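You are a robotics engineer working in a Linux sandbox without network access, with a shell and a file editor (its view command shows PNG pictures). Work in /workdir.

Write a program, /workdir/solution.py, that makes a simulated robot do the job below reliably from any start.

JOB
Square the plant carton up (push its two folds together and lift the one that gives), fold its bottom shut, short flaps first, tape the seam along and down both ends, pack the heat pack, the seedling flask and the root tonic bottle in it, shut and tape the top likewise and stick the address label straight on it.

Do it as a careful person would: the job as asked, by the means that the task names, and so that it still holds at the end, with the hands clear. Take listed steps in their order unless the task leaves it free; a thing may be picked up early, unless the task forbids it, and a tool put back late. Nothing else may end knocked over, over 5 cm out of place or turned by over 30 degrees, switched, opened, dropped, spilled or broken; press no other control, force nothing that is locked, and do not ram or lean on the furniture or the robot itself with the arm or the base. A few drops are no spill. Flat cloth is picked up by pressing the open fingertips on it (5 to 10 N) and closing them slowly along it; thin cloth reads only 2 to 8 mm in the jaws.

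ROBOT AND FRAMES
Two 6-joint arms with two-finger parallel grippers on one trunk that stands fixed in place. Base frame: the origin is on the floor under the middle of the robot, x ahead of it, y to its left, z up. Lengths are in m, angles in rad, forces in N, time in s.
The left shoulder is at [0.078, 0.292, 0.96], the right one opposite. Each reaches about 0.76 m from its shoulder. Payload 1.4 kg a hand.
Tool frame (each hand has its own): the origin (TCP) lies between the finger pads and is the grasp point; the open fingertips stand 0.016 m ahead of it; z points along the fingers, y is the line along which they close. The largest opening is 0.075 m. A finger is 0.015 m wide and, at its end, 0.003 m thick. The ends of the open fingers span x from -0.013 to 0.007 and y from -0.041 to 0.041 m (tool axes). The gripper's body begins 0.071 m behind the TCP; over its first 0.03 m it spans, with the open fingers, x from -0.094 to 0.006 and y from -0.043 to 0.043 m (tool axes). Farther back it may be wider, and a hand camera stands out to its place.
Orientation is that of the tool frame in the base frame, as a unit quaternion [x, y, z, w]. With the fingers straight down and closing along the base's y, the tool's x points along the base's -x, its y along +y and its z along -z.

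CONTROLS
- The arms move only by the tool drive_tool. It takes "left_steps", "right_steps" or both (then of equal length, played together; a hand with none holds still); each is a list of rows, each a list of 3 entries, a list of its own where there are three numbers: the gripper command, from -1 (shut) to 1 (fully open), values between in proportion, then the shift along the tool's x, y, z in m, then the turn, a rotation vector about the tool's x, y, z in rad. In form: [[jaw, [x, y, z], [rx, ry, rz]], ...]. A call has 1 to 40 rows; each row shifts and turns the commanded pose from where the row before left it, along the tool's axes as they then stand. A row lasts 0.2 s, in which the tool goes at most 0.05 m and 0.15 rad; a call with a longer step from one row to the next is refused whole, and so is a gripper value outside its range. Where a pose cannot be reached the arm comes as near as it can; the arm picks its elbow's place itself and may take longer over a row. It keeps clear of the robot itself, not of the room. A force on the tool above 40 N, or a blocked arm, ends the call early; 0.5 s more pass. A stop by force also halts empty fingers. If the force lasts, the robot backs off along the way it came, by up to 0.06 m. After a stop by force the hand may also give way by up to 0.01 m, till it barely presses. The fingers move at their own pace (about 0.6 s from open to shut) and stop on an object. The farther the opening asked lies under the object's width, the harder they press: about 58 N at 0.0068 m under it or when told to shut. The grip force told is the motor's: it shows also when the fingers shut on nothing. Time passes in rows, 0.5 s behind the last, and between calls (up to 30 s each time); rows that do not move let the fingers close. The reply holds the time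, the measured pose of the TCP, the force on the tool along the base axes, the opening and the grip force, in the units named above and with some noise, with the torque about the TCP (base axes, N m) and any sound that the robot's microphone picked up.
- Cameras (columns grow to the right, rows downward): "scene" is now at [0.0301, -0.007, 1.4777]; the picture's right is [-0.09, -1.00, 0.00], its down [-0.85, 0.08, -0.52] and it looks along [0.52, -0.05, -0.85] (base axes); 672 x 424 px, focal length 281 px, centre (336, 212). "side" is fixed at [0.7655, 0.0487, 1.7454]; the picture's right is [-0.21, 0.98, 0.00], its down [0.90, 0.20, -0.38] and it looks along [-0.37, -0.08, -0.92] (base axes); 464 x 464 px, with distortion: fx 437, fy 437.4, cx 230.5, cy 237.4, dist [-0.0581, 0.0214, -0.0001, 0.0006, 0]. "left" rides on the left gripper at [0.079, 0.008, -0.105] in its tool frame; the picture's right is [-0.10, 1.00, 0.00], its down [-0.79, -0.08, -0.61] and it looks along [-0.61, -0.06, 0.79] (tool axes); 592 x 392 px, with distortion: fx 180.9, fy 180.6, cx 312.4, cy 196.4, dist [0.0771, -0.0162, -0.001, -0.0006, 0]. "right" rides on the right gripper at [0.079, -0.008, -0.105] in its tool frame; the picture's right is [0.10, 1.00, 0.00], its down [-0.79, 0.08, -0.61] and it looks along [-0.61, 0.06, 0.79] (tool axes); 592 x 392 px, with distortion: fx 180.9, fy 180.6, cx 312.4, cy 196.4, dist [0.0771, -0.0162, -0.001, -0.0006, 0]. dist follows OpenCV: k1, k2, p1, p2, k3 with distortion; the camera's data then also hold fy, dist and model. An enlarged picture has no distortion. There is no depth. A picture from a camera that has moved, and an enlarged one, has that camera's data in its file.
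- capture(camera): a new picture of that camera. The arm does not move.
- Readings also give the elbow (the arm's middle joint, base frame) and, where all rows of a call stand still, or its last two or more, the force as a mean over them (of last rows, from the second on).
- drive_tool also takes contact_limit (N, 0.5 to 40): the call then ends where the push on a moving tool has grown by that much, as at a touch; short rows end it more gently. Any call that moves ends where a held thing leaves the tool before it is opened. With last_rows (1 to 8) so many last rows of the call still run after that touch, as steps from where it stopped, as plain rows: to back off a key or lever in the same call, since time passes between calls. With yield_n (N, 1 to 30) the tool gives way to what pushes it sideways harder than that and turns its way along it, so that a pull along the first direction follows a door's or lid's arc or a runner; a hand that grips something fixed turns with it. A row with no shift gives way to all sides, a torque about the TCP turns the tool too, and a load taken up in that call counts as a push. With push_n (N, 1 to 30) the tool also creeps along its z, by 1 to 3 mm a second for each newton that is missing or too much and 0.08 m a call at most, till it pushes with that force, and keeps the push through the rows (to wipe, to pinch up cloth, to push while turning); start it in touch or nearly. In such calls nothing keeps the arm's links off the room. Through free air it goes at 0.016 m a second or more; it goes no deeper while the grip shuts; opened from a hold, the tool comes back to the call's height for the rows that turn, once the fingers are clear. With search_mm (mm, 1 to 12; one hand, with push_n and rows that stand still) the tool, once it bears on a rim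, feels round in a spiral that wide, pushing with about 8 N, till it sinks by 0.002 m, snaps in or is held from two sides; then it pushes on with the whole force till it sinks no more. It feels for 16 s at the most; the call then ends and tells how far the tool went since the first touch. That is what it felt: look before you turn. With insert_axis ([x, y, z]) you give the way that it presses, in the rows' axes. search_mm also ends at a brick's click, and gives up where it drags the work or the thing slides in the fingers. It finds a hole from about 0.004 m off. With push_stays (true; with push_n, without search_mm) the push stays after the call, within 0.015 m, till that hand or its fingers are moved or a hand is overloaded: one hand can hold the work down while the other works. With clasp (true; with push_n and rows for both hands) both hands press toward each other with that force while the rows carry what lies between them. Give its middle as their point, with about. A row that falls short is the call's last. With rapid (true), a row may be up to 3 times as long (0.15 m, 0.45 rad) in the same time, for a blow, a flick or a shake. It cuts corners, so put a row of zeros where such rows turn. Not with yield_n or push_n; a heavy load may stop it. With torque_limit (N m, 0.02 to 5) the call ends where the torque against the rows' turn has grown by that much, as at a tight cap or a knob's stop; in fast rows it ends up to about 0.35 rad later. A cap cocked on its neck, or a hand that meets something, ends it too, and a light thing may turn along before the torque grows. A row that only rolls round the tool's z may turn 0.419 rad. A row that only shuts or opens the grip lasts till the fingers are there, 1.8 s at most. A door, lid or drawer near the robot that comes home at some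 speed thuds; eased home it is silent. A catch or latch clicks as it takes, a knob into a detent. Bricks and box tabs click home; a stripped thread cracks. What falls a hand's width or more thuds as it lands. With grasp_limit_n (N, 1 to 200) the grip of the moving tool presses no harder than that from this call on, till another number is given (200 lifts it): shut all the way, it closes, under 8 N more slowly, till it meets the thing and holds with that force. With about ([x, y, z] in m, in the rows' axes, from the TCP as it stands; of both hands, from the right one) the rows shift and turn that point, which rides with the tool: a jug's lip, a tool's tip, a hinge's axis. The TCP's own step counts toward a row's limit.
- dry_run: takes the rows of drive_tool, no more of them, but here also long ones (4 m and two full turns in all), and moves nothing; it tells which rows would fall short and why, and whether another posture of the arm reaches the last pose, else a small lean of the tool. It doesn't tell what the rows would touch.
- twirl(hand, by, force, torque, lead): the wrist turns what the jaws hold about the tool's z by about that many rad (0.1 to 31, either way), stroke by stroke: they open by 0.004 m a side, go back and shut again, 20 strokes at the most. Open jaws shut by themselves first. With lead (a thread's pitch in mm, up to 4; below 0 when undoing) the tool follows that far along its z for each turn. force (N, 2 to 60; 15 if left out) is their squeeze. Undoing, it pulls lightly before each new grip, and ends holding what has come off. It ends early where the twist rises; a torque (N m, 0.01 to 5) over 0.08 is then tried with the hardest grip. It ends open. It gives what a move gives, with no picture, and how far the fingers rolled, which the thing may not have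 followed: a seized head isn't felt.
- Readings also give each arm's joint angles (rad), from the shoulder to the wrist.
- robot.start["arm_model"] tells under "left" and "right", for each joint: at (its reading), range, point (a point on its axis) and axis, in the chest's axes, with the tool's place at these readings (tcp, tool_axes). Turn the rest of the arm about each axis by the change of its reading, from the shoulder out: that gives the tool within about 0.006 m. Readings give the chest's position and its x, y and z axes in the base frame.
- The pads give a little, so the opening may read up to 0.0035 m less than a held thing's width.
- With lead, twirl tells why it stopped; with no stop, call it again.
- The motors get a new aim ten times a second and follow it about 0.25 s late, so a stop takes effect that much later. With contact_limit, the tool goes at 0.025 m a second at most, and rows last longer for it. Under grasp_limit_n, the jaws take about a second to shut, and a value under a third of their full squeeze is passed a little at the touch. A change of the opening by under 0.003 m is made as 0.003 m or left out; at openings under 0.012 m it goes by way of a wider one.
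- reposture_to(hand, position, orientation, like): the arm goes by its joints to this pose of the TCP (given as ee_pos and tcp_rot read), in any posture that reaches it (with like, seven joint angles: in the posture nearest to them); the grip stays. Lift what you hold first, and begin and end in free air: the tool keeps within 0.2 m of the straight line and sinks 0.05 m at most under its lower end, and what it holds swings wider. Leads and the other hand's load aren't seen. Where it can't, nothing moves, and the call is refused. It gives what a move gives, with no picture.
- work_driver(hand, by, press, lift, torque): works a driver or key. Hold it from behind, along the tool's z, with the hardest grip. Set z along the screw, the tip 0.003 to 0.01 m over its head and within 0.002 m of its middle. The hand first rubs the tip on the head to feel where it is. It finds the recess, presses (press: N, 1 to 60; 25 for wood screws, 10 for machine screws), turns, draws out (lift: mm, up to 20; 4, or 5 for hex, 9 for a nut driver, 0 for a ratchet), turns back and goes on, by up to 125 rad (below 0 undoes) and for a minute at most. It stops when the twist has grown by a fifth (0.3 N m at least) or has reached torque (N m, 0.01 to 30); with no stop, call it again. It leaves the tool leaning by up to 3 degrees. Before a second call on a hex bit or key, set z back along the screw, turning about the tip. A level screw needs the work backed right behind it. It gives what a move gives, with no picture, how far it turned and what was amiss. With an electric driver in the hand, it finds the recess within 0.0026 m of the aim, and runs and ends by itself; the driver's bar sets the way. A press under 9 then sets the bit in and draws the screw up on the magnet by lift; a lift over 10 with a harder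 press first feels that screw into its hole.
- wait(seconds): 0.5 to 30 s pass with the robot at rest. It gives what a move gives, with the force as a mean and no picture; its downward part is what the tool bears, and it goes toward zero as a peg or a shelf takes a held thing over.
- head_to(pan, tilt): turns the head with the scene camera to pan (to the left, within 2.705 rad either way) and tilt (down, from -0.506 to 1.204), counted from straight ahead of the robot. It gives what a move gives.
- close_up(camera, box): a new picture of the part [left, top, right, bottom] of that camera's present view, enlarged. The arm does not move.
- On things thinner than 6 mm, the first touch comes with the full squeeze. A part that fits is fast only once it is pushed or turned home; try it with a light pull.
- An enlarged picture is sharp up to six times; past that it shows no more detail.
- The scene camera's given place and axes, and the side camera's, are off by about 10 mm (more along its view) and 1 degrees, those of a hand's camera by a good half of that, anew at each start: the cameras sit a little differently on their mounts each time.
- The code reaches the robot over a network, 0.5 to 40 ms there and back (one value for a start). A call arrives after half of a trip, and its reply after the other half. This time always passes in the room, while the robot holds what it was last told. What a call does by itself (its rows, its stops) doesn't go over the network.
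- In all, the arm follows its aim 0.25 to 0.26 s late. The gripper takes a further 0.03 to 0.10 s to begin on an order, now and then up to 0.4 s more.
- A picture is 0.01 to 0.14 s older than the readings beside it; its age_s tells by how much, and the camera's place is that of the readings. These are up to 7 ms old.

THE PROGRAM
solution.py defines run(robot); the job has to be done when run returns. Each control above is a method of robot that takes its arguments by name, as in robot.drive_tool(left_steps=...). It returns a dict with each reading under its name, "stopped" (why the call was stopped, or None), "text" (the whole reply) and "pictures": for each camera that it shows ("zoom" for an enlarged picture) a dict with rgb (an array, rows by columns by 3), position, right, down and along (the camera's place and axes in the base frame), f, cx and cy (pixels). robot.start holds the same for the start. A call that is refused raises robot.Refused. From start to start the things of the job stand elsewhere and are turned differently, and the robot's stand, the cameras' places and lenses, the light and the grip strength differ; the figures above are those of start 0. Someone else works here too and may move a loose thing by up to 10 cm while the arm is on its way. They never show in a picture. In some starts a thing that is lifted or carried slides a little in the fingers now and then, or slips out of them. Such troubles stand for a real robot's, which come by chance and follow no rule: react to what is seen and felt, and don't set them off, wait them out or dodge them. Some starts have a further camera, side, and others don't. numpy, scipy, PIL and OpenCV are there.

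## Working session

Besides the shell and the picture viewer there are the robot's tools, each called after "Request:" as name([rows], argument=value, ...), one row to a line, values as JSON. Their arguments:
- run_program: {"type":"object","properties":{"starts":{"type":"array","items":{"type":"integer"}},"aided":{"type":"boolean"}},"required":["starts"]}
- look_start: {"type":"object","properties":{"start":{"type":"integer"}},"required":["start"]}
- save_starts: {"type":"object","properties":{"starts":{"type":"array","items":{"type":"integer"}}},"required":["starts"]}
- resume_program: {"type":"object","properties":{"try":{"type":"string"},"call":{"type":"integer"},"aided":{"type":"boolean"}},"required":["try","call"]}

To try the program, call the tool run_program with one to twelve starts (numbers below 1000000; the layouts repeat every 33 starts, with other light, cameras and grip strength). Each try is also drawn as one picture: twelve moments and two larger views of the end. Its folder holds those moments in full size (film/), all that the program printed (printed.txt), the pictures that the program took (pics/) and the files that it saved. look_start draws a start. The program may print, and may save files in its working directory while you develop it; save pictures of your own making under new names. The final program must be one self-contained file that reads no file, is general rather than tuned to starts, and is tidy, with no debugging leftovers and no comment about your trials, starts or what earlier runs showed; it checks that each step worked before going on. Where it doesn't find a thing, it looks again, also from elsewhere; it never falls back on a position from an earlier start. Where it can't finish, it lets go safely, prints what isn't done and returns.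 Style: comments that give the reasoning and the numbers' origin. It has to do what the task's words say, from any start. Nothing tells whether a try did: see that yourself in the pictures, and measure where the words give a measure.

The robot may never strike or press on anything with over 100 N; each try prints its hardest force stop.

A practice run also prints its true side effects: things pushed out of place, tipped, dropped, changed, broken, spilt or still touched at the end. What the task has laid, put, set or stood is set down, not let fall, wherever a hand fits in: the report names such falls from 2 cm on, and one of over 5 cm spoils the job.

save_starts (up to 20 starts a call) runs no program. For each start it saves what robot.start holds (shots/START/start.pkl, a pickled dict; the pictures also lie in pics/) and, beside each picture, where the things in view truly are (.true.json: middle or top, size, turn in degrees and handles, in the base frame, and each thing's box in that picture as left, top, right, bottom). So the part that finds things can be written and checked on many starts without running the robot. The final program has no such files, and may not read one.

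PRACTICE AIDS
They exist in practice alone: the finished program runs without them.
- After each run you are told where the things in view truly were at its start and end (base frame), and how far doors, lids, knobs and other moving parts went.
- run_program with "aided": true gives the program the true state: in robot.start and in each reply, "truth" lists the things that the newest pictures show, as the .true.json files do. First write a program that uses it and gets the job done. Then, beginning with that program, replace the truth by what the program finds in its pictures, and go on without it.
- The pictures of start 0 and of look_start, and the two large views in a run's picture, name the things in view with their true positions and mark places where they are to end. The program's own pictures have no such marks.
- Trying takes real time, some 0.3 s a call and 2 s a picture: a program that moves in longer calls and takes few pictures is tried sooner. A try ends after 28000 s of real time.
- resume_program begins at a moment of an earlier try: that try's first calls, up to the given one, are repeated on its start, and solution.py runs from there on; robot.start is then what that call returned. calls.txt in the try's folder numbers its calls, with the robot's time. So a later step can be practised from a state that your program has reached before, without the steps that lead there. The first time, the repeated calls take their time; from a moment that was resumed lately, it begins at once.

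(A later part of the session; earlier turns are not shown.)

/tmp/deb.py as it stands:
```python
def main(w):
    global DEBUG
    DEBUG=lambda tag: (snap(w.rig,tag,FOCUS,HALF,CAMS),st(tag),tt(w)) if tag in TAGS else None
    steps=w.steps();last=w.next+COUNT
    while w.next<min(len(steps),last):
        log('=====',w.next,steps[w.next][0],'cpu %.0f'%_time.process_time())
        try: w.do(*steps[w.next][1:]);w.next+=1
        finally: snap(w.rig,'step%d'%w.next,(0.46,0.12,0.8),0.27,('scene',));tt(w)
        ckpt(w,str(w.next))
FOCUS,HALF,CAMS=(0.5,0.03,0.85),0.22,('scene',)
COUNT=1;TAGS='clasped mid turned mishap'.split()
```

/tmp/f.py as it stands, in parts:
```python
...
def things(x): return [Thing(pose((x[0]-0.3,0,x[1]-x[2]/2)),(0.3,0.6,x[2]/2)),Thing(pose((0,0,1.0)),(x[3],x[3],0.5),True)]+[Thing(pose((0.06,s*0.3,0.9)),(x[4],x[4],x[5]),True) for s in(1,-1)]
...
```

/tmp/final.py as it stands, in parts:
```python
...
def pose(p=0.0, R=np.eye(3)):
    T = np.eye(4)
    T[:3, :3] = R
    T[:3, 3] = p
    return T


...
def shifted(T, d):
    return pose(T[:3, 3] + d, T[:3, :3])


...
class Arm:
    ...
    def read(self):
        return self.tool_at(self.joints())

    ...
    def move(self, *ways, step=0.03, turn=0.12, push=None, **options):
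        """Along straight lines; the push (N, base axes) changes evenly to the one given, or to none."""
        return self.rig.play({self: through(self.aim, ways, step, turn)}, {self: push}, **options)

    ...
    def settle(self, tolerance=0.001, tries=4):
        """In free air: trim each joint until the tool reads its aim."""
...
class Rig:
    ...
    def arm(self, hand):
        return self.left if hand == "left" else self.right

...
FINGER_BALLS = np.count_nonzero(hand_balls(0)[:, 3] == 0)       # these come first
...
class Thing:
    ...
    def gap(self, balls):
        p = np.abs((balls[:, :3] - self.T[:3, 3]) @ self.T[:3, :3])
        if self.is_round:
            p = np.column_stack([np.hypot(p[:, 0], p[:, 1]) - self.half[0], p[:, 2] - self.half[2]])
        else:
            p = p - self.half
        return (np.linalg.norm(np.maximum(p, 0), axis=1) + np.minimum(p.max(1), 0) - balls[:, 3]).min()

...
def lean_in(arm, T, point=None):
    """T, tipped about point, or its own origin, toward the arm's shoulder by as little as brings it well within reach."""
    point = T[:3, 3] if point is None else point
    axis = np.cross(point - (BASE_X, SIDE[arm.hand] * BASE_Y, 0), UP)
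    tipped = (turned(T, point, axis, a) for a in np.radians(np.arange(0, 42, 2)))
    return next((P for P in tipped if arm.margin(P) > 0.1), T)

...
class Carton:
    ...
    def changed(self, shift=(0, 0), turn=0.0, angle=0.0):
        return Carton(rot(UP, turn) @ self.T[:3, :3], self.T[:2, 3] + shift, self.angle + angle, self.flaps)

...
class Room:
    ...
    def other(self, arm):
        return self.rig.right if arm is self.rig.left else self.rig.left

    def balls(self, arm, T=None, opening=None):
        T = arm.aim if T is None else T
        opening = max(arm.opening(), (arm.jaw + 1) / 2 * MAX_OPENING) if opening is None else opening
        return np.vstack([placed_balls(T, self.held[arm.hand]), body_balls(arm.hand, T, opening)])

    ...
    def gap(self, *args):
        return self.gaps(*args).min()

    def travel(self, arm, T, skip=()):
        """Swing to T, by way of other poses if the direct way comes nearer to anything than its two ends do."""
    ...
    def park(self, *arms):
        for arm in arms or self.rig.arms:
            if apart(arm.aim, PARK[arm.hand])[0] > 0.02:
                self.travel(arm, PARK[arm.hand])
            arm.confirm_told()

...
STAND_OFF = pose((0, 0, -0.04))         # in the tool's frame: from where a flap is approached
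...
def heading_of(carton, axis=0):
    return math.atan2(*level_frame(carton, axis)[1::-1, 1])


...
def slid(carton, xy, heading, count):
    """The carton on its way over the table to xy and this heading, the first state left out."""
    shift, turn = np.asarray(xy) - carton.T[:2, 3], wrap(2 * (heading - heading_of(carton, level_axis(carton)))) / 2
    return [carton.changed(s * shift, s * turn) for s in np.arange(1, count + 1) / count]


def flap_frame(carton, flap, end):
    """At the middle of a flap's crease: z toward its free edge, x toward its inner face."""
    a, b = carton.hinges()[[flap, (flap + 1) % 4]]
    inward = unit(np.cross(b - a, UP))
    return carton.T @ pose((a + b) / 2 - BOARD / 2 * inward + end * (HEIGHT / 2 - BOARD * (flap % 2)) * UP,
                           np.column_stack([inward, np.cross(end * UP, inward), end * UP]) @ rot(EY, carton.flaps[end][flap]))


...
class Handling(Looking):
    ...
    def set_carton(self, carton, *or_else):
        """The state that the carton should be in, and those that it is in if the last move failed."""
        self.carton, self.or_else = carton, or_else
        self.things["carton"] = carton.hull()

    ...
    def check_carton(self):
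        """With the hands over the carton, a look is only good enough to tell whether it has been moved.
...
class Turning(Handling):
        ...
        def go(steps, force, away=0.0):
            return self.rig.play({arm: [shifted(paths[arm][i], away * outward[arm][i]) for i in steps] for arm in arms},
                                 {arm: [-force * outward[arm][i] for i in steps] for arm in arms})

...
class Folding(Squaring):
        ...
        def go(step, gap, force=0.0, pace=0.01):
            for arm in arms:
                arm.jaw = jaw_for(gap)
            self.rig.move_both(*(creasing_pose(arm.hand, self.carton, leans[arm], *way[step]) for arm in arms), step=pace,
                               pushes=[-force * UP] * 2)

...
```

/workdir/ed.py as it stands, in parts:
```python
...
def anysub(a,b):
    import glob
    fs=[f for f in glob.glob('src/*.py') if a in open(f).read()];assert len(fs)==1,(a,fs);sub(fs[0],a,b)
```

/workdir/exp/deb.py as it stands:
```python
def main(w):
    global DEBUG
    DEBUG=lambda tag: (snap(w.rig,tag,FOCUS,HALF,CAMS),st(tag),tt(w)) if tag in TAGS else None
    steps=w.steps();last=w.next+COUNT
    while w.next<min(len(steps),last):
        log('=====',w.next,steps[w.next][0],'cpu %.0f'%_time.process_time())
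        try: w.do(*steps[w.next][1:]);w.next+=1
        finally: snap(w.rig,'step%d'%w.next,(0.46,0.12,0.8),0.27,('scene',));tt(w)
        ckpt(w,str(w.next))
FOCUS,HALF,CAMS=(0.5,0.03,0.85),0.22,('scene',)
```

```bash
cd /workdir && sed -i 's/FOCUS,HALF,CAMS/FOCUS,SPAN,CAMS/g' exp/deb.py md && grep -E "clasped|mid|turned|^   T" runs/115_start178/log.txt | cut -c1-200; ./mont 3 500 runs/115_start178/s_26*.png
```

```text
[260] clasped l tip [0.4663 0.2071 0.8564] m-a [-4. -4. -2.] a1.1 F [0.7 7.1 1.6] op 0.0495
[260] clasped r tip [ 0.4768 -0.0124  0.8602] m-a [-2.  3.  2.] a0.2 F [-2.7 -6.6  3.4] op 0.0501
   T  [0.508, 0.095, 0.742] -87.0 0 {'Kb': -7.3, 'Kt': 0.0, 'bw': 89.8, 'Fb': 0.0, 'Lb': 0.1, 'Lt': 0.0, 'lw': 90.2, 'Rb': 1.3, 'Rt': -0.0, 'rw': 90.2}
[262] mid l tip [0.4847 0.1598 0.9607] m-a [-3. -3. -2.] a0.9 F [-6.1 -1.  -1.4] op 0.0495
[262] mid r tip [ 0.4861 -0.0607  0.9598] m-a [-2.  3. -3.] a0.9 F [-10.   -2.7   1.3] op 0.0501
   T  [0.456, 0.048, 0.846] -90.0 31 {'Kb': -7.3, 'Kt': 0.0, 'bw': 88.9, 'Fb': 0.0, 'Lb': 0.1, 'Lt': 0.0, 'lw': 91.1, 'Rb': 1.3, 'Rt': -0.0, 'rw': 91.1}
[264] turned l tip [0.5166 0.1098 0.934 ] m-a [-3. -4. 13.] a1.0 F [-4.   3.2  2.2] op 0.0495
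[264] turned r tip [ 0.5216 -0.111   0.939 ] m-a [ 2.  3. 18.] a2.8 F [-7.7  1.4  3.8] op 0.0501
   T  [0.491, 0.015, 0.807] -89.0 34 {'Kb': -7.3, 'Kt': 0.0, 'bw': 98.0, 'Fb': 0.0, 'Lb': 3.6, 'Lt': 0.0, 'lw': 82.0, 'Rb': 1.3, 'Rt': 0.4, 'rw': 82.0}
   T  [0.555, 0.021, 0.742] -88.0 0 {}
```

View /tmp/a.png

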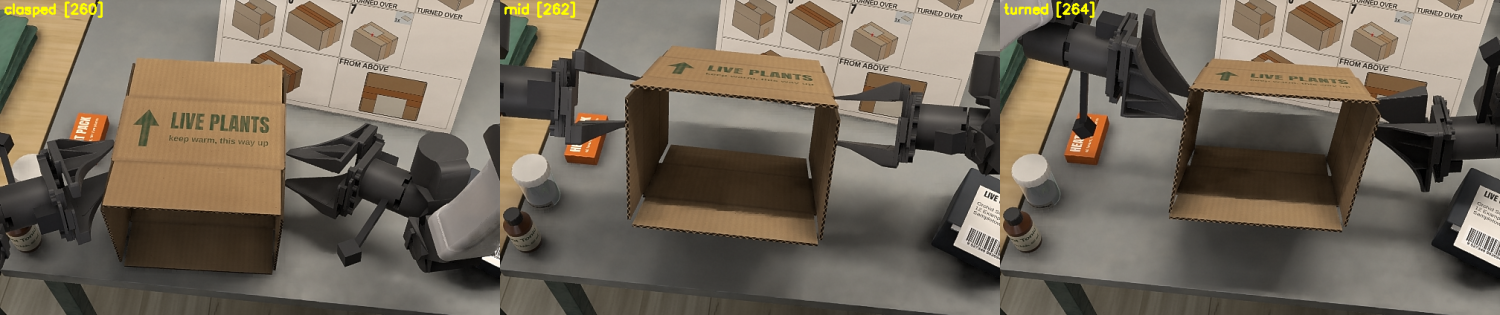

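```bash
cd /workdir && cat > /tmp/e1.py <<'EOF'
exec(open('ed.py').read())
anysub("CLASP = 7               # N from each side: ten times what the carton's weight needs",
       "CLASP = 10              # N from each side: enough to seat all four fingertips, so that the carton cannot pivot")
anysub("""        self.set_carton(self.carton, way[-1])
        go([0, 0], 0, 0.008)""","""        unturned = slid(self.carton, xy, math.pi / 2, 1)[0]
        self.set_carton(self.carton, way[-1], unturned)
        go([0, 0], 0, 0.008)""")
anysub("""        go([-1, -1], 0, 0.02)
        self.set_carton(way[-1])""","""        go([-1, -1], 0, 0.02)
        self.set_carton(way[-1], unturned)""")
anysub("""        self.park(self.other(arm))
        self.travel(arm, T @ STAND_OFF)
        self.check_carton()
        arm.move(T)
        arm.settle(0.002)""","""        way, out = [T, T @ STAND_OFF], flap_frame(self.carton, flap, end)[:3, 2]
        while self.things["carton"].gap(self.balls(arm, way[-1], opening)[:FINGER_BALLS]) < 0.018 and len(way) < 7:
            way.append(lean_in(arm, shifted(way[-1] @ pose((0, 0, -0.005)), 0.01 * out)))
        self.park(self.other(arm))
        self.travel(arm, way.pop())
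        self.check_carton()
        arm.settle(0.003, 2)
        arm.move(*way[::-1], step=0.015)
        arm.settle(0.002)""")
EOF
python3 /tmp/e1.py; cat ed.py; ./md 114 178 3 2 "turned"
```

```text
def sub(f,a,b,n=1):
    f='/workdir/src/'+f if '/' not in f else f
    s=open(f).read();assert a in s,(f,a);open(f,'w').write(s.replace(a,b) if n==0 else s.replace(a,b,n))
def between(f,a,b,new):
    f='/workdir/src/'+f if '/' not in f else f
    s=open(f).read();i=s.index(a);j=s.index(b,i) if b else len(s);open(f,'w').write(s[:i]+new+s[j:])

def anysub(a,b):
    import glob
    fs=[f for f in glob.glob('src/*.py') if a in open(f).read()];assert len(fs)==1,(a,fs);sub(fs[0],a,b)
resume try runs/114_start178 call 249
```

```bash
cd /workdir && python3 - <<'EOF'
exec(open('ed.py').read())
anysub("unturned = slid(self.carton, xy, math.pi / 2, 1)[0]","unturned = self.carton.changed(xy - self.carton.T[:2, 3], math.pi / 2 - heading_of(self.carton, axis))")
EOF
./md 114 178 3 2 "turned"
```

```text
resume try runs/114_start178 call 249
```

Request:
resume_program(try="runs/114_start178", call=249, aided=true)

```text
start 178: the program ran to its end; ended at 417 s after 39 calls; force stops 0; side effects: none; picture: runs/116_start178/film.png
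truly, at the start (base frame, m): heat pack middle [0.659, 0.208, 0.751], turned -18.0 degrees; plant carton inside top [0.439, 0.051, 0.818], turned -90.0 degrees; seedling flask middle [0.41, 0.212, 0.779], turned -101.0 degrees; root tonic bottle middle [0.545, 0.219, 0.781], turned -82.0 degrees; address label middle [0.452, -0.314, 0.815], turned -116.0 degrees; plant carton back bottom flap middle [0.395, -0.099, 0.751], turned to 0.0 degrees (shut 90.0, open 0.0); plant carton front bottom flap middle [0.395, 0.051, 0.742], turned to 0.0 degrees (shut 90.0, open 0.0); plant carton left bottom flap middle [0.399, 0.086, 0.748], turned to 0.0 degrees (shut 90.0, open 0.0); plant carton back wall middle [0.489, -0.099, 0.751], turned to 178.0 degrees (shut 90.0, open 0.0); plant carton left wall middle [0.489, 0.086, 0.748], turned to 2.0 degrees (shut 90.0, open 0.0); plant carton back top flap middle [0.582, -0.099, 0.751], turned to 0.0 degrees (shut 90.0, open 0.0); label feeder middle [0.476, -0.326, 0.777], turned -116.0 degrees; plant carton left top flap middle [0.579, 0.086, 0.748], turned to 0.0 degrees (shut 90.0, open 0.0); plant carton front top flap middle [0.583, 0.051, 0.742], turned to 0.0 degrees (shut 90.0, open 0.0)
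truly, at the end (base frame, m): plant carton middle [0.407, 0.001, 0.871], turned -91.0 degrees; heat pack middle [0.59, 0.303, 0.751], turned 0.0 degrees; plant carton inside top [0.483, 0.0, 0.921], turned -91.0 degrees; seedling flask middle [0.476, 0.345, 0.779], turned -92.0 degrees; root tonic bottle middle [0.396, 0.344, 0.781], turned -73.0 degrees; address label middle [0.452, -0.314, 0.815], turned -116.0 degrees; green tape gun middle [0.296, 0.59, 0.769], turned -31.0 degrees; label feeder middle [0.476, -0.326, 0.777], turned -116.0 degrees; pot deck middle [0.568, -0.645, 0.754], turned -2.0 degrees
truly, parts that move: plant carton back bottom flap turns from 90 (shut) to 0 (open) degrees: 0 at the start, -7.3 to 0 on the way, -7.3 at the end; plant carton front bottom flap turns from 90 (shut) to 0 (open) degrees: 0 at the start, 0 to 0 on the way, 0 at the end; plant carton left bottom flap turns from 90 (shut) to 0 (open) degrees: 0 at the start, 0 to 154.4 on the way, 91.4 at the end; plant carton back wall turns from 90 (shut) to 0 (open) degrees: 178 at the start, 89.3 to 178 on the way, 90.3 at the end; plant carton left wall turns from 90 (shut) to 0 (open) degrees: 2 at the start, 2 to 90.7 on the way, 89.7 at the end; plant carton back top flap turns from 90 (shut) to 0 (open) degrees: 0 at the start, 0 to 0.7 on the way, 0.7 at the end; plant carton left top flap turns from 90 (shut) to 0 (open) degrees: 0 at the start, 0 to 0 on the way, 0 at the end; plant carton front top flap turns from 90 (shut) to 0 (open) degrees: 0 at the start, -1.9 to 1.7 on the way, -0.1 at the end
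```

```bash
cd /workdir && grep -v "see \|^   I" runs/116_start178/log.txt | cut -c1-190 | head -40
```

```text
===== 3 stand it bottom up cpu 1
[249] carry 1 17 0.014748241785592971
[249] with room 0.014748241785592971 0.01674824178559297 None
[252] carton False [0.5045 0.0998 0.8185] 90.71090654301827 [46093] fill 0.944 off 0.0013
[259] turned l tip [0.5177 0.1105 0.9213] m-a [-2. -3.  0.] a0.8 F [-3.6  6.3 -0.9] op 0.0495
[259] turned r tip [ 0.5156 -0.108   0.9169] m-a [-4.  5. -4.] a1.9 F [-10.6  -1.    0.6] op 0.0501
   T  [0.408, 0.001, 0.888] -91.0 89 {'Kb': -7.3, 'Kt': 0.0, 'bw': 89.4, 'Fb': 0.0, 'Lb': 0.1, 'Lt': 0.0, 'lw': 90.6, 'Rb': 1.3, 'Rt': -0.0, 'rw': 90.6}
[260] squeeze 0.008774898789529084
[265] carton False [0.4837 0.0006 0.871 ] 90.71090654301827 [40342, 37883] fill 0.946 off 0.0043
   T  [0.407, -0.002, 0.871] -90.0 90 {}
CKPT 4 270
===== 4 fold the bottom's short flaps in cpu 4
[274] carton False [0.4837 0.0006 0.871 ] 90.71090654301827 [54842] fill 0.969 off 0.0000
[283] carton False [0.4825 0.0019 0.871 ] 90.71090654301827 [53156] fill 0.961 off 0.0035
   T  [0.407, 0.001, 0.871] -91.0 90 {}
CKPT 5 288
```

```bash
cd /workdir && ./md 114 163 9 4 ""; cat src/l_pack.py
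```

```text
resume try runs/114_start163 call 478


# -------------------------------------------------------------------- packing
# Hand and camera together are 0.2 m long, and the carton 0.22 m. To reach its floor with the heat pack, the hand
# goes in lengthwise. Flask and bottle are tall enough for the camera to stay outside, over a long flap; they stand
# at mid-length, where the short flaps pass them by as they are creased.

ITEM_GRIP = 12          # N
PACKING_HEADING = rad(-37)      # of the carton's length: straight away from the left shoulder


def item_grip(name, slope, back, depth):
    """In the item's frame: the fingertips this far back from its middle and under its top."""
    return tip_pose(vec(-back, 0, HALF[name][2] - depth), pointing(0, rad(slope), math.pi), TIP_MIDDLE)


def width_at(name, grip):
    """The item's width in this grip: the bottle is narrower at its cap."""
    return 0.023 if name == "bottle" and grip is PACKING[name][0] else 2 * HALF[name][1]


def pushed(I, spot, d):
    """Where the heat pack comes to lie when this spot of it is pushed along d; its corners, 0.05 m out, take the friction."""
    for _ in range(8):
        lever = np.cross(UP, I[:3, :3] @ spot)
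        turn = lever @ d / 8 / (0.05 ** 2 + lever @ lever)
        I = pose(I[:3, 3] + d / 8 - turn * lever, rot(UP, turn) @ I[:3, :3])
    return I


# For each item: the grip, and the item's place in a frame on the carton's floor.
PACKING = {"heat pack": (item_grip("heat pack", 72, 0.025, 0.015), pose((0.058, -0.02, 0.018), rot(EX, rad(-8)))),
           "flask": (item_grip("flask", 93, 0, 0.016), pose((-0.002, 0.038, 0.040), rot(UP, rad(-90)))),
           "bottle": (item_grip("bottle", 90, 0, 0.013), pose((-0.014, -0.04, 0.043), rot(UP, rad(90))))}


class Packing(Taping):
    """The left hand puts the items in from above; those that stand too far off for that are fetched nearer first."""

    def floor(self):
        return shifted(level_frame(self.carton, 1), (TABLE + BOARD - self.carton.T[2, 3]) * UP)

    def room_at(self, arm, T, opening=MAX_OPENING):
        """The room at T and on the way up from it. The fingers alone may come close to the table."""
        if arm.margin(T) < 0.04:
            return -1.0
        body = self.balls(arm, T, opening)[len(self.held[arm.hand]) + FINGER_BALLS:]
        return min((body[:, 2] - body[:, 3]).min() - TABLE,
                   *(self.gap(arm, P, ("table", "arm"), opening) for P in (T, self.above(arm, T, 0.03), self.above(arm, T, 0.06))))

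    def above(self, arm, T, height):
        return lean_in(arm, shifted(T, height * UP))

    def plan_take(self, name, grips, skews=(0,)):
        """The room, the tool's pose and the grip for taking this item; of equal ones, the first grip."""
        arm, I, best = self.rig.left, self.things[name].T, (-1.0, None, None)
        turns = np.arange(0, 360, 12) if self.things[name].is_round else np.add.outer(skews, (0, 180)).ravel()
        for grip in grips:
            for turn in np.radians(turns):
                T = I @ pose(R=rot(UP, turn)) @ grip
                P = lean_in(arm, T)
                tilt = apart(P, T)[1]
                if tilt < rad(7):
                    best = max(best, (min(self.room_at(arm, P), 0.008) + 0.001 * min(arm.margin(P), 0.5) - 0.01 * tilt, P, grip), key=lambda b: b[0])
            if best[0] > 0.008:
                break
        return best

    def take(self, name, T, grip):
        arm, held = self.rig.left, inv(self.places[name]) @ T
        arm.jaw, arm.push_at = OPEN, TIP_MIDDLE
        height = 0.16 if name == "flask" else 0.08      # in the hand's shadow its cap is as grey as the table
        T = self.reach_for(name, arm, lambda: (self.above(arm, self.places[name] @ held, height), self.places[name] @ held))
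        arm.move(self.above(arm, T, 0.03))
        arm.settle(0.002)
        arm.move(T, step=0.012)
        arm.settle()
        self.pick_up(arm, name, grip, width_at(name, grip), ITEM_GRIP)
        self.held["left"] = placed_balls(inv(grip), shape_of(name, pose()).shell())
        arm.move(self.above(arm, T, 0.03), self.above(arm, T, 0.06), step=0.015)

    def set_down(self, name, I, grip, height, shove=np.zeros(3)):
        """Lower the item from this height to its place I, shove it on, let go of it with little play, and rise again.

        If the hand is held up on its way down, it tries a little to the item's side that faces the robot.
        """
        arm = self.rig.left
        for aside in (0, 0.008, 0.008):
            I = shifted(I, -aside * unit(vec(I[0, 3] - BASE_X, I[1, 3] - BASE_Y, 0)))
            way = [lean_in(arm, shifted(I @ grip, h * UP), I[:3, 3] + h * UP) for h in np.linspace(height, 0, 7)]
            self.travel(arm, way[0])
            arm.move(way[1])
            arm.settle(0.002)
            if DEBUG: DEBUG("over")
            arm.move(*way[2:], step=0.012)
            note("down", name, arm.read()[:3, 3] - arm.aim[:3, 3])
            if arm.read()[2, 3] - arm.aim[2, 3] < 0.013:
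                break
            arm.move(*way[-2::-1], step=0.02)
        else:
            raise Mishap("the %s does not get down to its place" % name)
        arm.settle(0.002, 2)
        arm.move_by(shove - 0.002 * UP, step=0.004)
        if DEBUG: DEBUG("in")
        if arm.opening() < 0.01:
            raise Mishap("the %s has slipped from the jaws" % name)
        self.laid(arm, I)
        arm.grip(jaw_for(arm.opening() + 0.011))
        if arm.is_squeezing():
            arm.grip(jaw_for(arm.opening() + 0.008))
        arm.move(*way[-2::-1], step=0.02)

    def plan_fetch(self, name):
        grips = [item_grip(name, slope, back, depth) for slope in (70, 60, 50, 42, 35, 28) for back, depth in
                 (((0, 0.03), (0, 0.042)) if self.things[name].is_round else ((0.02, 0.016), (0, 0.016), (-0.02, 0.016)))]
        return self.plan_take(name, grips, (0, -12, 12))

    def free_spot(self, name, grip, stored):
        """A spot far to the left, where this grip can set the item down, and the packing grip can take it and those stored."""
        arm, best = self.rig.left, (-1.0, None)
        others = [t for other, t in self.things.items() if other != name]
        hands = [self.balls(arm, self.plan_take(other, [PACKING[other][0]])[1], MAX_OPENING) for other in stored]
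        middles = [np.array([(*t.T[:3, 3], t.half[1] + 0.005)]) for t in others if t.is_round]
        for y in self.bench_edge - np.arange(0.035, 0.2, 0.02):
            for x in np.arange(self.table_edge + 0.04, 0.6, 0.02):
                I = pose((x, y, FRAME_Z[name]), rot(UP, math.atan2(y - BASE_Y, x - BASE_X)))
                item, worth = shape_of(name, I), 0.1 * y - 0.02 * abs(x - (0.55 if name == "heat pack" else 0.3))
                room = min(0.015, arm.margin(I @ PACKING[name][0]) / 8 + 0.005, arm.margin(I @ grip) / 8)
                if room + worth > best[0]:
                    room = min(room, clearance(item.shell(), others) - 0.005, *map(item.gap, hands + middles),
                               *(self.gap(arm, lean_in(arm, I @ g), ("table", "arm", name), MAX_OPENING) for g in (grip, PACKING[name][0])))
                    best = max(best, (room + worth, I, room), key=lambda b: b[0])
        note("spot", name, best[1][:2, 3], best[2])
        return best[1]

    def pushing_pose(self, point, d):
        """An arm, and the pose from which its shut fingertips can push this point of the heat pack along d."""
        item, fingers = self.things["heat pack"], hand_balls(0.0)
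        for arm in self.rig.arms:
            bearing = math.atan2(point[1] - SIDE[arm.hand] * BASE_Y, point[0] - BASE_X)
            for slope, roll in ((s, r) for s in (60, 50, 42, 36, 31, 27) for r in (180, 135, -135, 105, -105)):
                T = tip_pose(vec(*point[:2], TABLE + 0.008), pointing(bearing, rad(slope), rad(roll)))
                back = next((b for b in np.arange(0.01, 0.06, 0.004) if item.gap(placed_balls(shifted(T, -b * unit(d)), fingers)) > 0.005), 1.0)
                T, stroke = shifted(T, -back * unit(d)), d + 0.008 * unit(d)
                way = [shifted(T, s) for s in (0.03 * UP, *np.linspace(0 * d, stroke, 4))]
                skips = [("arm", "heat pack")] * 2 + [("arm", "heat pack", "carton")] * 3      # the flat carton is pushed along
                if min(map(arm.margin, way)) > 0.06 and min(self.gap(arm, P, skip, 0.0) for P, skip in zip(way, skips)) > 0.004:
                    return arm, T, stroke
        return None

    def nudge_heat_pack(self):
        """Where it lies too far off and crosswise for the jaws, push it nearer and round. Returns whether there was a way."""
        I, (a, b, _) = self.places["heat pack"], HALF["heat pack"]
        others = [t for name, t in self.things.items() if name not in ("heat pack", "carton")]

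        def cost(I):
            x, y = I[:2, 3] - (BASE_X, BASE_Y)
            crowded = max(0, 0.035 - clearance(shape_of("heat pack", I).shell(), others))
            return math.hypot(x, y) + 0.1 * math.sin(yaw_of(I) - math.atan2(y, x)) ** 2 + 3 * crowded

        spots = [(vec(u, s * b, 0), -s * EY) for s in (-1, 1) for u in (-0.034, -0.024, -0.012, 0, 0.012, 0.024, 0.034)]
        spots += [(vec(s * a, u, 0), -s * EX) for s in (-1, 1) for u in (-0.016, 0, 0.016)]
        strokes = [(spot, length * I[:3, :3] @ rot(UP, rad(slant)) @ inward)
                   for spot, inward in spots for slant in (-35, 0, 35) for length in (0.03, 0.05, 0.07)]
        gains = [cost(I) - cost(pushed(I, *stroke)) for stroke in strokes]
        # Near a corner the fingertips often slip off, so such a stroke counts half.
        ranked = sorted(zip(gains, strokes), key=lambda s: -s[0] * (0.5 if np.linalg.norm(s[1][0]) > math.hypot(0.03, b) else 1))
        for gain, (spot, d) in ranked:
            if gain > 0.005 and (plan := self.pushing_pose(apply(I, spot), d)):
                break
        else:
            return False
        arm, T, stroke = plan
        note("nudge", arm.hand, I[:2, 3], math.degrees(yaw_of(I)), spot, d, cost(I), cost(pushed(I, spot, d)), math.degrees(yaw_of(pushed(I, spot, d))))
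        arm.jaw, arm.push_at, held = SHUT, TIP_MIDDLE, inv(I) @ T
        T = self.reach_for("heat pack", arm, lambda: (self.above(arm, self.places["heat pack"] @ held, 0.07), self.places["heat pack"] @ held))
        arm.move(shifted(T, 0.025 * UP))
        arm.settle(0.002)
        arm.move(T, step=0.008)
        arm.settle(0.002, 2)
        if DEBUG: DEBUG("nudge")
        arm.move_by(stroke, step=0.006, push=0.5 * unit(d))
        if DEBUG: DEBUG("nudged")
        self.put("heat pack", pushed(self.places["heat pack"], spot, d))
        arm.move(self.above(arm, shifted(arm.aim, -0.006 * unit(d)), 0.04), step=0.012)
        return True

    def in_the_way(self, edge):
        """The items that do not stand to the left of edge, or not where the packing grip can take them."""
        return [name for name in ITEMS if name in self.places and
                (self.things[name].rim()[:, 1].min() < edge or self.plan_take(name, [PACKING[name][0]])[0] < 0.004)]

    def clear_table(self, edge):
        for _ in range(16):
            plans = {name: self.plan_fetch(name) for name in self.in_the_way(edge)}
            stored = [name for name in ITEMS if name in self.places and name not in plans]
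            if not plans:
                return True
            name = max(plans, key=lambda name: round(plans[name][0], 3) + 0.001 * self.places[name][1, 3])
            room, T, grip = plans[name]
            note("fetch", name, room)
            if room > 0.002:
                I = self.free_spot(name, grip, stored)
                self.take(name, T, grip)
                self.set_down(name, I, grip, 0.06)
            elif not ("heat pack" in plans and self.nudge_heat_pack()):
                break
            self.look_round()
        return False

    def pack(self, name):
        grip, place = PACKING[name]
        self.bring_carton(PACKING_SPOT, PACKING_HEADING, 0.025, rad(10))
        self.clear_table(0.0)
        self.take(name, self.plan_take(name, [grip])[1], grip)
        shove = 0.014 * (name == "heat pack") * self.floor()[:3, 0]       # against the far wall, to leave the bottle room
        self.set_down(name, self.floor() @ place, grip, 0.21, shove)
```

```bash
cd /workdir && cat src/f_things.py src/g_look.py
```

```text
# ------------------------------------------------------------ the other things
# Each is known by a few parts of one colour, given in its own frame; sizes and colours were measured in
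# enlarged pictures. The gun's frame lies in its handle: x toward the roller, y toward the side of the roll.

HALF = {"heat pack": (0.045, 0.025, 0.011), "flask": (0.0265, 0.0265, 0.0395), "bottle": (0.019, 0.019, 0.041),
        "label": (0.057, 0.038, 0.0005)}
ITEMS = ("flask", "bottle", "heat pack")
ROLL = vec(0.130, 0.027, 0)
FRAME_Z = {"gun": TABLE + 0.029, "label": TABLE + 0.075, **{name: TABLE + HALF[name][2] for name in ITEMS}}
FEEDER = Thing(pose((0.026, 0, -0.0375)), (0.059, 0.06, 0.0375))        # in the label's frame, whose -x end overhangs


def disc(middle, radius, half_height):
    return Thing(pose(middle), (radius, radius, half_height), True)


# (colour, shape, whether its outline is sharp enough to measure by)
PARTS = {"heat pack": [("orange", Thing(pose(), HALF["heat pack"]), True)],
         "flask": [("pale", disc((0, 0, 0.0395), 0.0255, 0.0), True)],
         "bottle": [("dark", disc((0, 0, 0.0345), 0.0115, 0.0065), True), ("brown", disc((0, 0, 0.0125), 0.019, 0.0045), True)],
         "gun": [("green", Thing(pose((0.003, 0, 0)), (0.0635, 0.0103, 0.0165)), True),
                 ("green", disc(ROLL + 0.025 * UP, 0.037, 0.0), True), ("tape", disc(ROLL, 0.054, 0.025), False)],
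         "label": [("white", Thing(pose(), HALF["label"]), True), ("dark", FEEDER, False)]}
WHOLE_LID = [("pale", disc((0, 0, 0.0335), 0.0255, 0.006), True)]       # in some lights the side of the flask's lid is as bright as its top
YAWS = {"heat pack": np.arange(0, 180, 7.5), "flask": [0], "bottle": [0], "gun": np.arange(-75, 76, 3), "label": np.arange(-75, 76, 5)}


def shape_of(name, T):
    """A box or cylinder round the whole thing."""
    if name == "gun":
        return Thing(T @ pose((0.0945, 0.018, 0)), (0.154, 0.063, 0.029))
    return Thing(T, HALF[name], name in ("flask", "bottle"))


def ramp(value, off, on):
    return np.clip((value - off) / (on - off), 0, 1)


def colour_maps(view, grid):
    """How well each pixel fits each colour, with the work top, as seen at these points, for a grey of value 1."""
    rgb = blur(view.rgb.astype(np.float32), 0.7) + 1
    seen = view.sample(rgb, grid).reshape(-1, 3)
    seen = seen[seen.min(1) > 0.72 * seen.max(1) + 0.5]
    if len(seen) < 30:
        seen = rgb.reshape(-1, 3)
    rgb = rgb / np.median(seen[seen[:, 1] >= 0.55 * np.percentile(seen[:, 1], 70)], 0)
    h, s, v = cv2.split(cv2.cvtColor(rgb, cv2.COLOR_RGB2HSV))
    return {"orange": ramp(h, 29.5, 26.5) * ramp(s, 0.5, 0.7) * ramp(v, 0.35, 0.5),
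            "white": ramp(rgb.min(2), 0.95, 1.35),
            "pale": np.log(np.clip(rgb.min(2), 0.7, 2.5)) * 2,
            "dark": ramp(v, 0.8, 0.55) * ramp(s * v, 0.16, 0.08),
            "brown": ramp(h, 34, 27) * ramp(s * v, 0.07, 0.14) * ramp(v, 0.95, 0.7),
            "green": ramp(np.abs(h - 140), 45, 25) * ramp(s, 0.1, 0.22),
            "tape": ramp(np.abs(h - 29), 12, 7) * ramp(s, 0.5, 0.6)}


def likely_places(view, maps, name, region, yaws, count, cell=0.003, rim=0.009):
    """Places (x, y, turn) at which the parts show their colours and the rims round them do not, the best first."""
    n = math.ceil((max(np.linalg.norm(part.T[:2, 3]) + np.linalg.norm(part.half) for _, part, _ in PARTS[name]) + rim) / cell)
    kernel = plan_grid(-n * cell, (n + 0.5) * cell, -n * cell, (n + 0.5) * cell, 0.0, cell)
    grid = plan_grid(*(np.asarray(region) + n * cell * vec(-1, 1, -1, 1)), FRAME_Z[name], cell)
    sight = grid.mean((0, 1)) - view.T[:3, 3]
    scores = np.zeros((len(yaws), len(grid) - 2 * n, grid.shape[1] - 2 * n), np.float32)
    for colour, part, _ in PARTS[name]:
        plan = view.sample(maps[colour], grid + part.T[2, 3] * UP)
        slant = vec(-1, 0, 1)[:, None, None, None] * sight * part.half[2] / abs(sight[2])     # its sides show too
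        for score, yaw in zip(scores, yaws):
            p = np.abs((kernel + slant) @ rot(UP, yaw) - part.T[:3, 3])[..., :2]
            out = (np.linalg.norm(p, axis=3) - part.half[0] if part.is_round else (p - part.half[:2]).max(3)).min(0)
            inside = np.clip(0.5 - out / cell, 0, 1)
            ring = np.clip(0.5 - (out - rim) / cell, 0, 1) - inside
            score += cv2.filter2D(plan, -1, inside / inside.sum() - ring / ring.sum())[n:-n, n:-n]
    best, score, grid, places = scores.argmax(0), scores.max(0), grid[n:-n, n:-n, :2], []
    for _ in range(count):
        at = np.unravel_index(np.argmax(score), score.shape)
        places.append(vec(*grid[at], yaws[best[at]]))
        score[np.linalg.norm(grid - grid[at], axis=2) < 0.012] = -9
    return places


def silhouette(view, T, part):
    """Points along the outline that this convex part shows, with their tangents and inward directions."""
    if part.is_round:
        points = [(math.cos(a), math.sin(a), z) for a in np.arange(20) * math.pi / 10 for z in (-1, 1)]
    else:
        points = [(a, b, z) for a in (-1, 1) for b in (-1, 1) for z in (-1, 1)]
    points = apply(part.T, np.array(points) * part.half)
    ring = points[cv2.convexHull(view.project(apply(T, points)).astype(np.float32), returnPoints=False).ravel()]
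    return along_edges([(a, b, unit(part.T[:3, 3] - (a + b) / 2)) for a, b in zip(ring, np.roll(ring, 1, 0))
                        if np.linalg.norm(a - b) > 0.002], 0.003)


def fit_parts(view, maps, parts, placed, spread):
    """Adjust x, with this spread, until the parts at placed(x) fit the picture.

    Returns the pose and the share of the outline that the picture bears out.
    """
    x = np.zeros(len(spread))
    for reach in (0.006, 0.003, 0.0015):
        T, seen = placed(x), []
        scale = view.f[0] / np.linalg.norm(T[:3, 3] - view.T[:3, 3])
        for colour, part, sharp in parts:
            if sharp:
                points, tangents, inward = silhouette(view, T, part)
                ok, found, normal = find_edges(view, blur(maps[colour], 0.7), apply(T, points), tangents @ T[:3, :3].T,
                                               inward @ T[:3, :3].T, max(1.5, reach * scale), 0.2)
                seen.append((points, found, normal, ok))
        points, found, normal, ok = map(np.concatenate, zip(*seen))
        x = robust_fit(lambda x: np.sum((view.project(apply(placed(x), points)) - found) * normal, 1)[ok],
                       x, spread, scale=max(0.5, reach * scale / 3))
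    return placed(x), ok.mean()


def find_thing(view, name, region, yaws=None):
    """The pose of this thing within the region (x from, to, y from, to), and the share of its outline seen."""
    maps, fits = colour_maps(view, plan_grid(*(np.asarray(region) + vec(-1, 1, -1, 1) * 0.03), TABLE, 0.005)), []
    for place in likely_places(view, maps, name, region, np.radians(YAWS[name] if yaws is None else yaws), 3):
        fits.append(max((fit_parts(view, maps, parts, lambda x: flat_pose(*(place + x), FRAME_Z[name]), (0.01, 0.01, 0.15))
                         for parts in [PARTS[name]] + [WHOLE_LID] * (name == "flask")), key=lambda fit: fit[1]))
    return max(fits, key=lambda fit: fit[1] + 0.1 * (fit is fits[0]))


def find_table(view):
    """The x of the work top's front edge, where the dark floor ends, and the y at which the wooden bench adjoins it."""
    rgb, grid = np.log(blur(view.rgb.astype(np.float32), 0.7) + 2), plan_grid(0.20, 0.46, -0.5, 0.25, TABLE, 0.004)
    light = view.sample(rgb[..., 2], grid)
    edge = grid[1 + np.argmax(np.median(light[2:] - light[:-2], 1)), 0, 0]
    grid = plan_grid(edge - 0.08, edge + 0.6, 0.25, 0.72, TABLE, 0.004)
    wood = view.sample(rgb[..., 0] - rgb[..., 2], grid)
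    return edge, grid[0, 3 + np.argmax(np.median(wood[:, 6:] - wood[:, :-6], 0)), 1]


# ------------------------------------------------------- keeping track of things

SEEN = 0.6              # the share of a thing's outline that must show
FOUND = {**dict.fromkeys(PARTS, SEEN), "flask": 0.8, "label": 0.8}      # at a new place: the white leaflet passes for these by 0.7
STRAY = 0.12            # a loose thing may have been moved by 0.1 m


class Looking(Room):
    """Where the loose things are. They are looked for again before each step, and from the hand before each grip."""

    def put(self, name, T):
        self.places[name], self.things[name] = T, shape_of(name, T)
        if name == "label":
            self.things["feeder"] = Thing(T @ FEEDER.T, FEEDER.half)

    def lifted(self, name):
        del self.places[name], self.things[name]

    def pick_up(self, arm, name, grip, width, force):
        """Shut the jaws, which stand round the thing with this grip, and see that they meet its width."""
        opening = arm.grip(SHUT, force)
        note("pick", name, opening, width)
        if not -0.006 < opening - width < 0.005:
            raise Mishap("the jaws missed the %s" % name)
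        arm.load, self.taken = name, (self.places[name], grip)
        self.lifted(name)

    def has_lost(self, arm):
        """Either the robot has just told so, or the jaws show it by shutting."""
        return "held thing" in (self.rig.reply["stopped"] or "") or self.rig.call("wait", seconds=1)[arm.hand + "_opening"] < 0.006

    def laid(self, arm, T):
        """What the hand held now lies at T, or under it. An item in the carton is packed, and needs no more watching."""
        name, arm.load, arm.weight, self.held[arm.hand] = arm.load, None, 0.0, np.zeros((0, 4))
        if name == "gun" or self.things["carton"].gap(np.array([(*T[:2, 3], TABLE + 0.05, 0)])) > 0:
            self.put(name, flat_pose(*T[:2, 3], yaw_of(T), FRAME_Z[name]))

    def set_table(self, edge, bench):
        """The leaflet's foot stands 0.42 m behind the table's edge, and it leans back by 36 degrees.

        The bench's own work lies from 0.165 m behind that edge and 0.08 m to the left of the table on.
        """
        self.table_edge, self.bench_edge = edge, bench
        self.things["shirts"] = Thing(pose((edge + 0.365, bench + 0.33, TABLE + 0.02)), (0.2, 0.25, 0.02))
        self.things["leaflet"] = Thing(pose((edge + 0.415, bench - 0.46, TABLE), rot(EY, rad(36))) @ pose((0.002, 0, 0.165)),
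                                       (0.002, 0.26, 0.165))

    def look_near(self, name, T, camera="scene"):
        """The thing's likeliest place near T, and the share of its outline that shows there."""
        if camera == "scene":
            view = self.eyes.close(np.vstack([corners(pose(T[:3, 3]), (STRAY, STRAY)), shape_of(name, T).rim()[:, :3]]))
        else:
            view = self.eyes.look(camera)
        return find_thing(view, name, np.repeat(T[:2, 3], 2) + STRAY * vec(-1, 1, -1, 1))

    def see_thing(self, name, camera="scene"):
        """Look for it near where it was. Returns how far it has moved, or None if it is not to be seen."""
        old = self.places[name]
        T, share = self.look_near(name, old, camera)
        moved = apart(old, T)[0]
        note("see", name, camera, T[:2, 3], math.degrees(yaw_of(T)), "share %.2f moved %.4f" % (share, moved))
        if share < (SEEN if moved < 0.02 else FOUND[name]):
            return None
        if name == "heat pack" and T[:3, 0] @ old[:3, 0] < 0:
            T = T @ pose(R=rot(UP, math.pi))
        self.put(name, T)
        return moved

    def search(self, name):
        """Look for it all over the table: from the head, with a closer look at each find, and failing that from each hand."""
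        x0, x1, finds = self.table_edge - 0.15 * (name == "gun"), self.table_edge + 0.44, []
        for y in (-0.25, 0.1, 0.45):
            view = self.eyes.close(corners(flat_pose((x0 + x1) / 2, y, 0), ((x1 - x0) / 2 + 0.03, 0.26), 0.0, 0.08), margin=0)
            T, share = find_thing(view, name, (x0, x1, y - 0.21, y + 0.21))
            finds.append(self.look_near(name, T) if share > 0.45 else (T, share))
        for arm, y in ((self.rig.left, 0.35), (self.rig.left, 0.1), (self.rig.right, -0.2)):
            if max(share for _, share in finds) > FOUND[name] + 0.07:
                break
            self.travel(arm, pose((0.48, y, 1.08), pointing(0, rad(55), math.pi)))
            finds.append(find_thing(self.eyes.look(arm.hand), name, (x0, x1, y - 0.25, y + 0.25)))
            self.park(arm)
        T, share = max(finds, key=lambda find: find[1])
        note("search", name, T[:2, 3], [round(float(share), 2) for _, share in finds])
        if share < FOUND[name]:
            raise Mishap("the %s is not to be seen" % name)
        self.put(name, T)

    def survey(self):
        """A thing that does not show now is hidden, and is taken to be where it was last seen.

        The head sees the bench too much from the side; what lies there is left to the hand's camera.
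        """
        for name, T in list(self.places.items()):
            if T[1, 3] < self.bench_edge:
                self.see_thing(name)

    def see_from_afar(self, name, arm):
        """For a thing that does not show from near, as in the hand's own shadow."""
        if name != "gun" and self.see_thing(name) is not None:
            return
        self.travel(arm, lean_in(arm, shifted(arm.aim, 0.1 * UP)))
        if self.see_thing(name, arm.hand) is None:
            self.park(arm)
            if self.see_thing(name) is None:
                self.search(name)

    def reach_for(self, name, arm, plan):
        """Bring the hand near the thing and look from there. plan() gives the pose to look from and the pose to grip in.

        Returns the latter, corrected by what was seen.
        """
        for _ in range(5):
            near, T = plan()
            before = self.places[name]
            self.travel(arm, near)
            arm.settle(0.003, 2)
            if self.see_thing(name, arm.hand) is None:
                self.see_from_afar(name, arm)
            if self.things[name].is_round:
                self.put(name, pose(self.places[name][:3, 3], before[:3, :3]))
            d, a = apart(before, self.places[name])
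            if d < 0.012 and a < rad(8):
                if apart(arm.aim, near)[0] > 0.01:
                    self.travel(arm, near)
                return self.places[name] @ inv(before) @ T
            if d > 0.03:
                raise Mishap("the %s has been moved" % name)
        raise Mishap("the %s is not to be seen from the hand" % name)
```

Request:
resume_program(try="runs/114_start163", call=478, aided=true)

```text
start 163: the program ran to its end; ended at 1014 s after 225 calls; force stops 0; side effects: none; picture: runs/117_start163/film.png
truly, at the start (base frame, m): heat pack middle [0.686, 0.205, 0.751], turned -71.0 degrees; plant carton inside top [0.495, 0.068, 0.818], turned -109.0 degrees; seedling flask middle [0.406, 0.244, 0.779], turned -157.0 degrees; root tonic bottle middle [0.497, 0.219, 0.781], turned -50.0 degrees; address label middle [0.495, -0.341, 0.815], turned -109.0 degrees; plant carton right bottom flap middle [0.397, -0.094, 0.744], turned to -0.0 degrees (shut 90.0, open 0.0); plant carton back bottom flap middle [0.404, -0.06, 0.751], turned to 0.0 degrees (shut 90.0, open 0.0); plant carton back wall middle [0.493, -0.09, 0.751], turned to 178.0 degrees (shut 90.0, open 0.0); plant carton front bottom flap middle [0.453, 0.082, 0.742], turned to 0.0 degrees (shut 90.0, open 0.0); plant carton back top flap middle [0.582, -0.121, 0.751], turned to 0.0 degrees (shut 90.0, open 0.0); plant carton left bottom flap middle [0.468, 0.114, 0.748], turned to 0.0 degrees (shut 90.0, open 0.0); label feeder middle [0.519, -0.35, 0.777], turned -109.0 degrees; plant carton left wall middle [0.553, 0.085, 0.748], turned to 2.0 degrees (shut 90.0, open 0.0); green tape gun middle [0.557, 0.379, 0.769], turned 2.0 degrees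; plant carton front top flap middle [0.631, 0.021, 0.742], turned to 0.0 degrees (shut 90.0, open 0.0); plant carton left top flap middle [0.638, 0.055, 0.748], turned to 0.0 degrees (shut 90.0, open 0.0)
truly, at the end (base frame, m): plant carton middle [0.502, 0.082, 0.797], turned -36.0 degrees; heat pack middle [0.495, -0.031, 0.758], turned -34.0 degrees; plant carton inside top [0.457, 0.02, 0.748], turned -36.0 degrees; seedling flask middle [0.437, 0.247, 0.766], turned 57.0 degrees; root tonic bottle middle [0.474, 0.392, 0.781], turned -39.0 degrees; address label middle [0.495, -0.341, 0.815], turned -109.0 degrees; green tape gun middle [0.299, 0.635, 0.769], turned -26.0 degrees; label feeder middle [0.519, -0.35, 0.777], turned -109.0 degrees; pot deck middle [0.568, -0.595, 0.754], turned -2.0 degrees; parts block middle [0.458, -0.82, 0.748], turned -90.0 degrees
truly, parts that move: plant carton right bottom flap turns from 90 (shut) to 0 (open) degrees: -0 at the start, -0.1 to 155.2 on the way, 90 at the end; plant carton back bottom flap turns from 90 (shut) to 0 (open) degrees: 0 at the start, -17.7 to 90.4 on the way, 90.3 at the end; plant carton back wall turns from 90 (shut) to 0 (open) degrees: 178 at the start, 45 to 178 on the way, 88.5 at the end; plant carton front bottom flap turns from 90 (shut) to 0 (open) degrees: 0 at the start, -0.1 to 90.4 on the way, 90.3 at the end; plant carton back top flap turns from 90 (shut) to 0 (open) degrees: 0 at the start, 0 to 2.9 on the way, 1.1 at the end; plant carton left bottom flap turns from 90 (shut) to 0 (open) degrees: 0 at the start, 0 to 155.5 on the way, 90.3 at the end; plant carton left wall turns from 90 (shut) to 0 (open) degrees: 2 at the start, 2 to 135 on the way, 91.5 at the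 end; plant carton front top flap turns from 90 (shut) to 0 (open) degrees: 0 at the start, -0.6 to 2.1 on the way, 0.7 at the end
EXC <run_path>.Mishap: the flask is not to be seen
```

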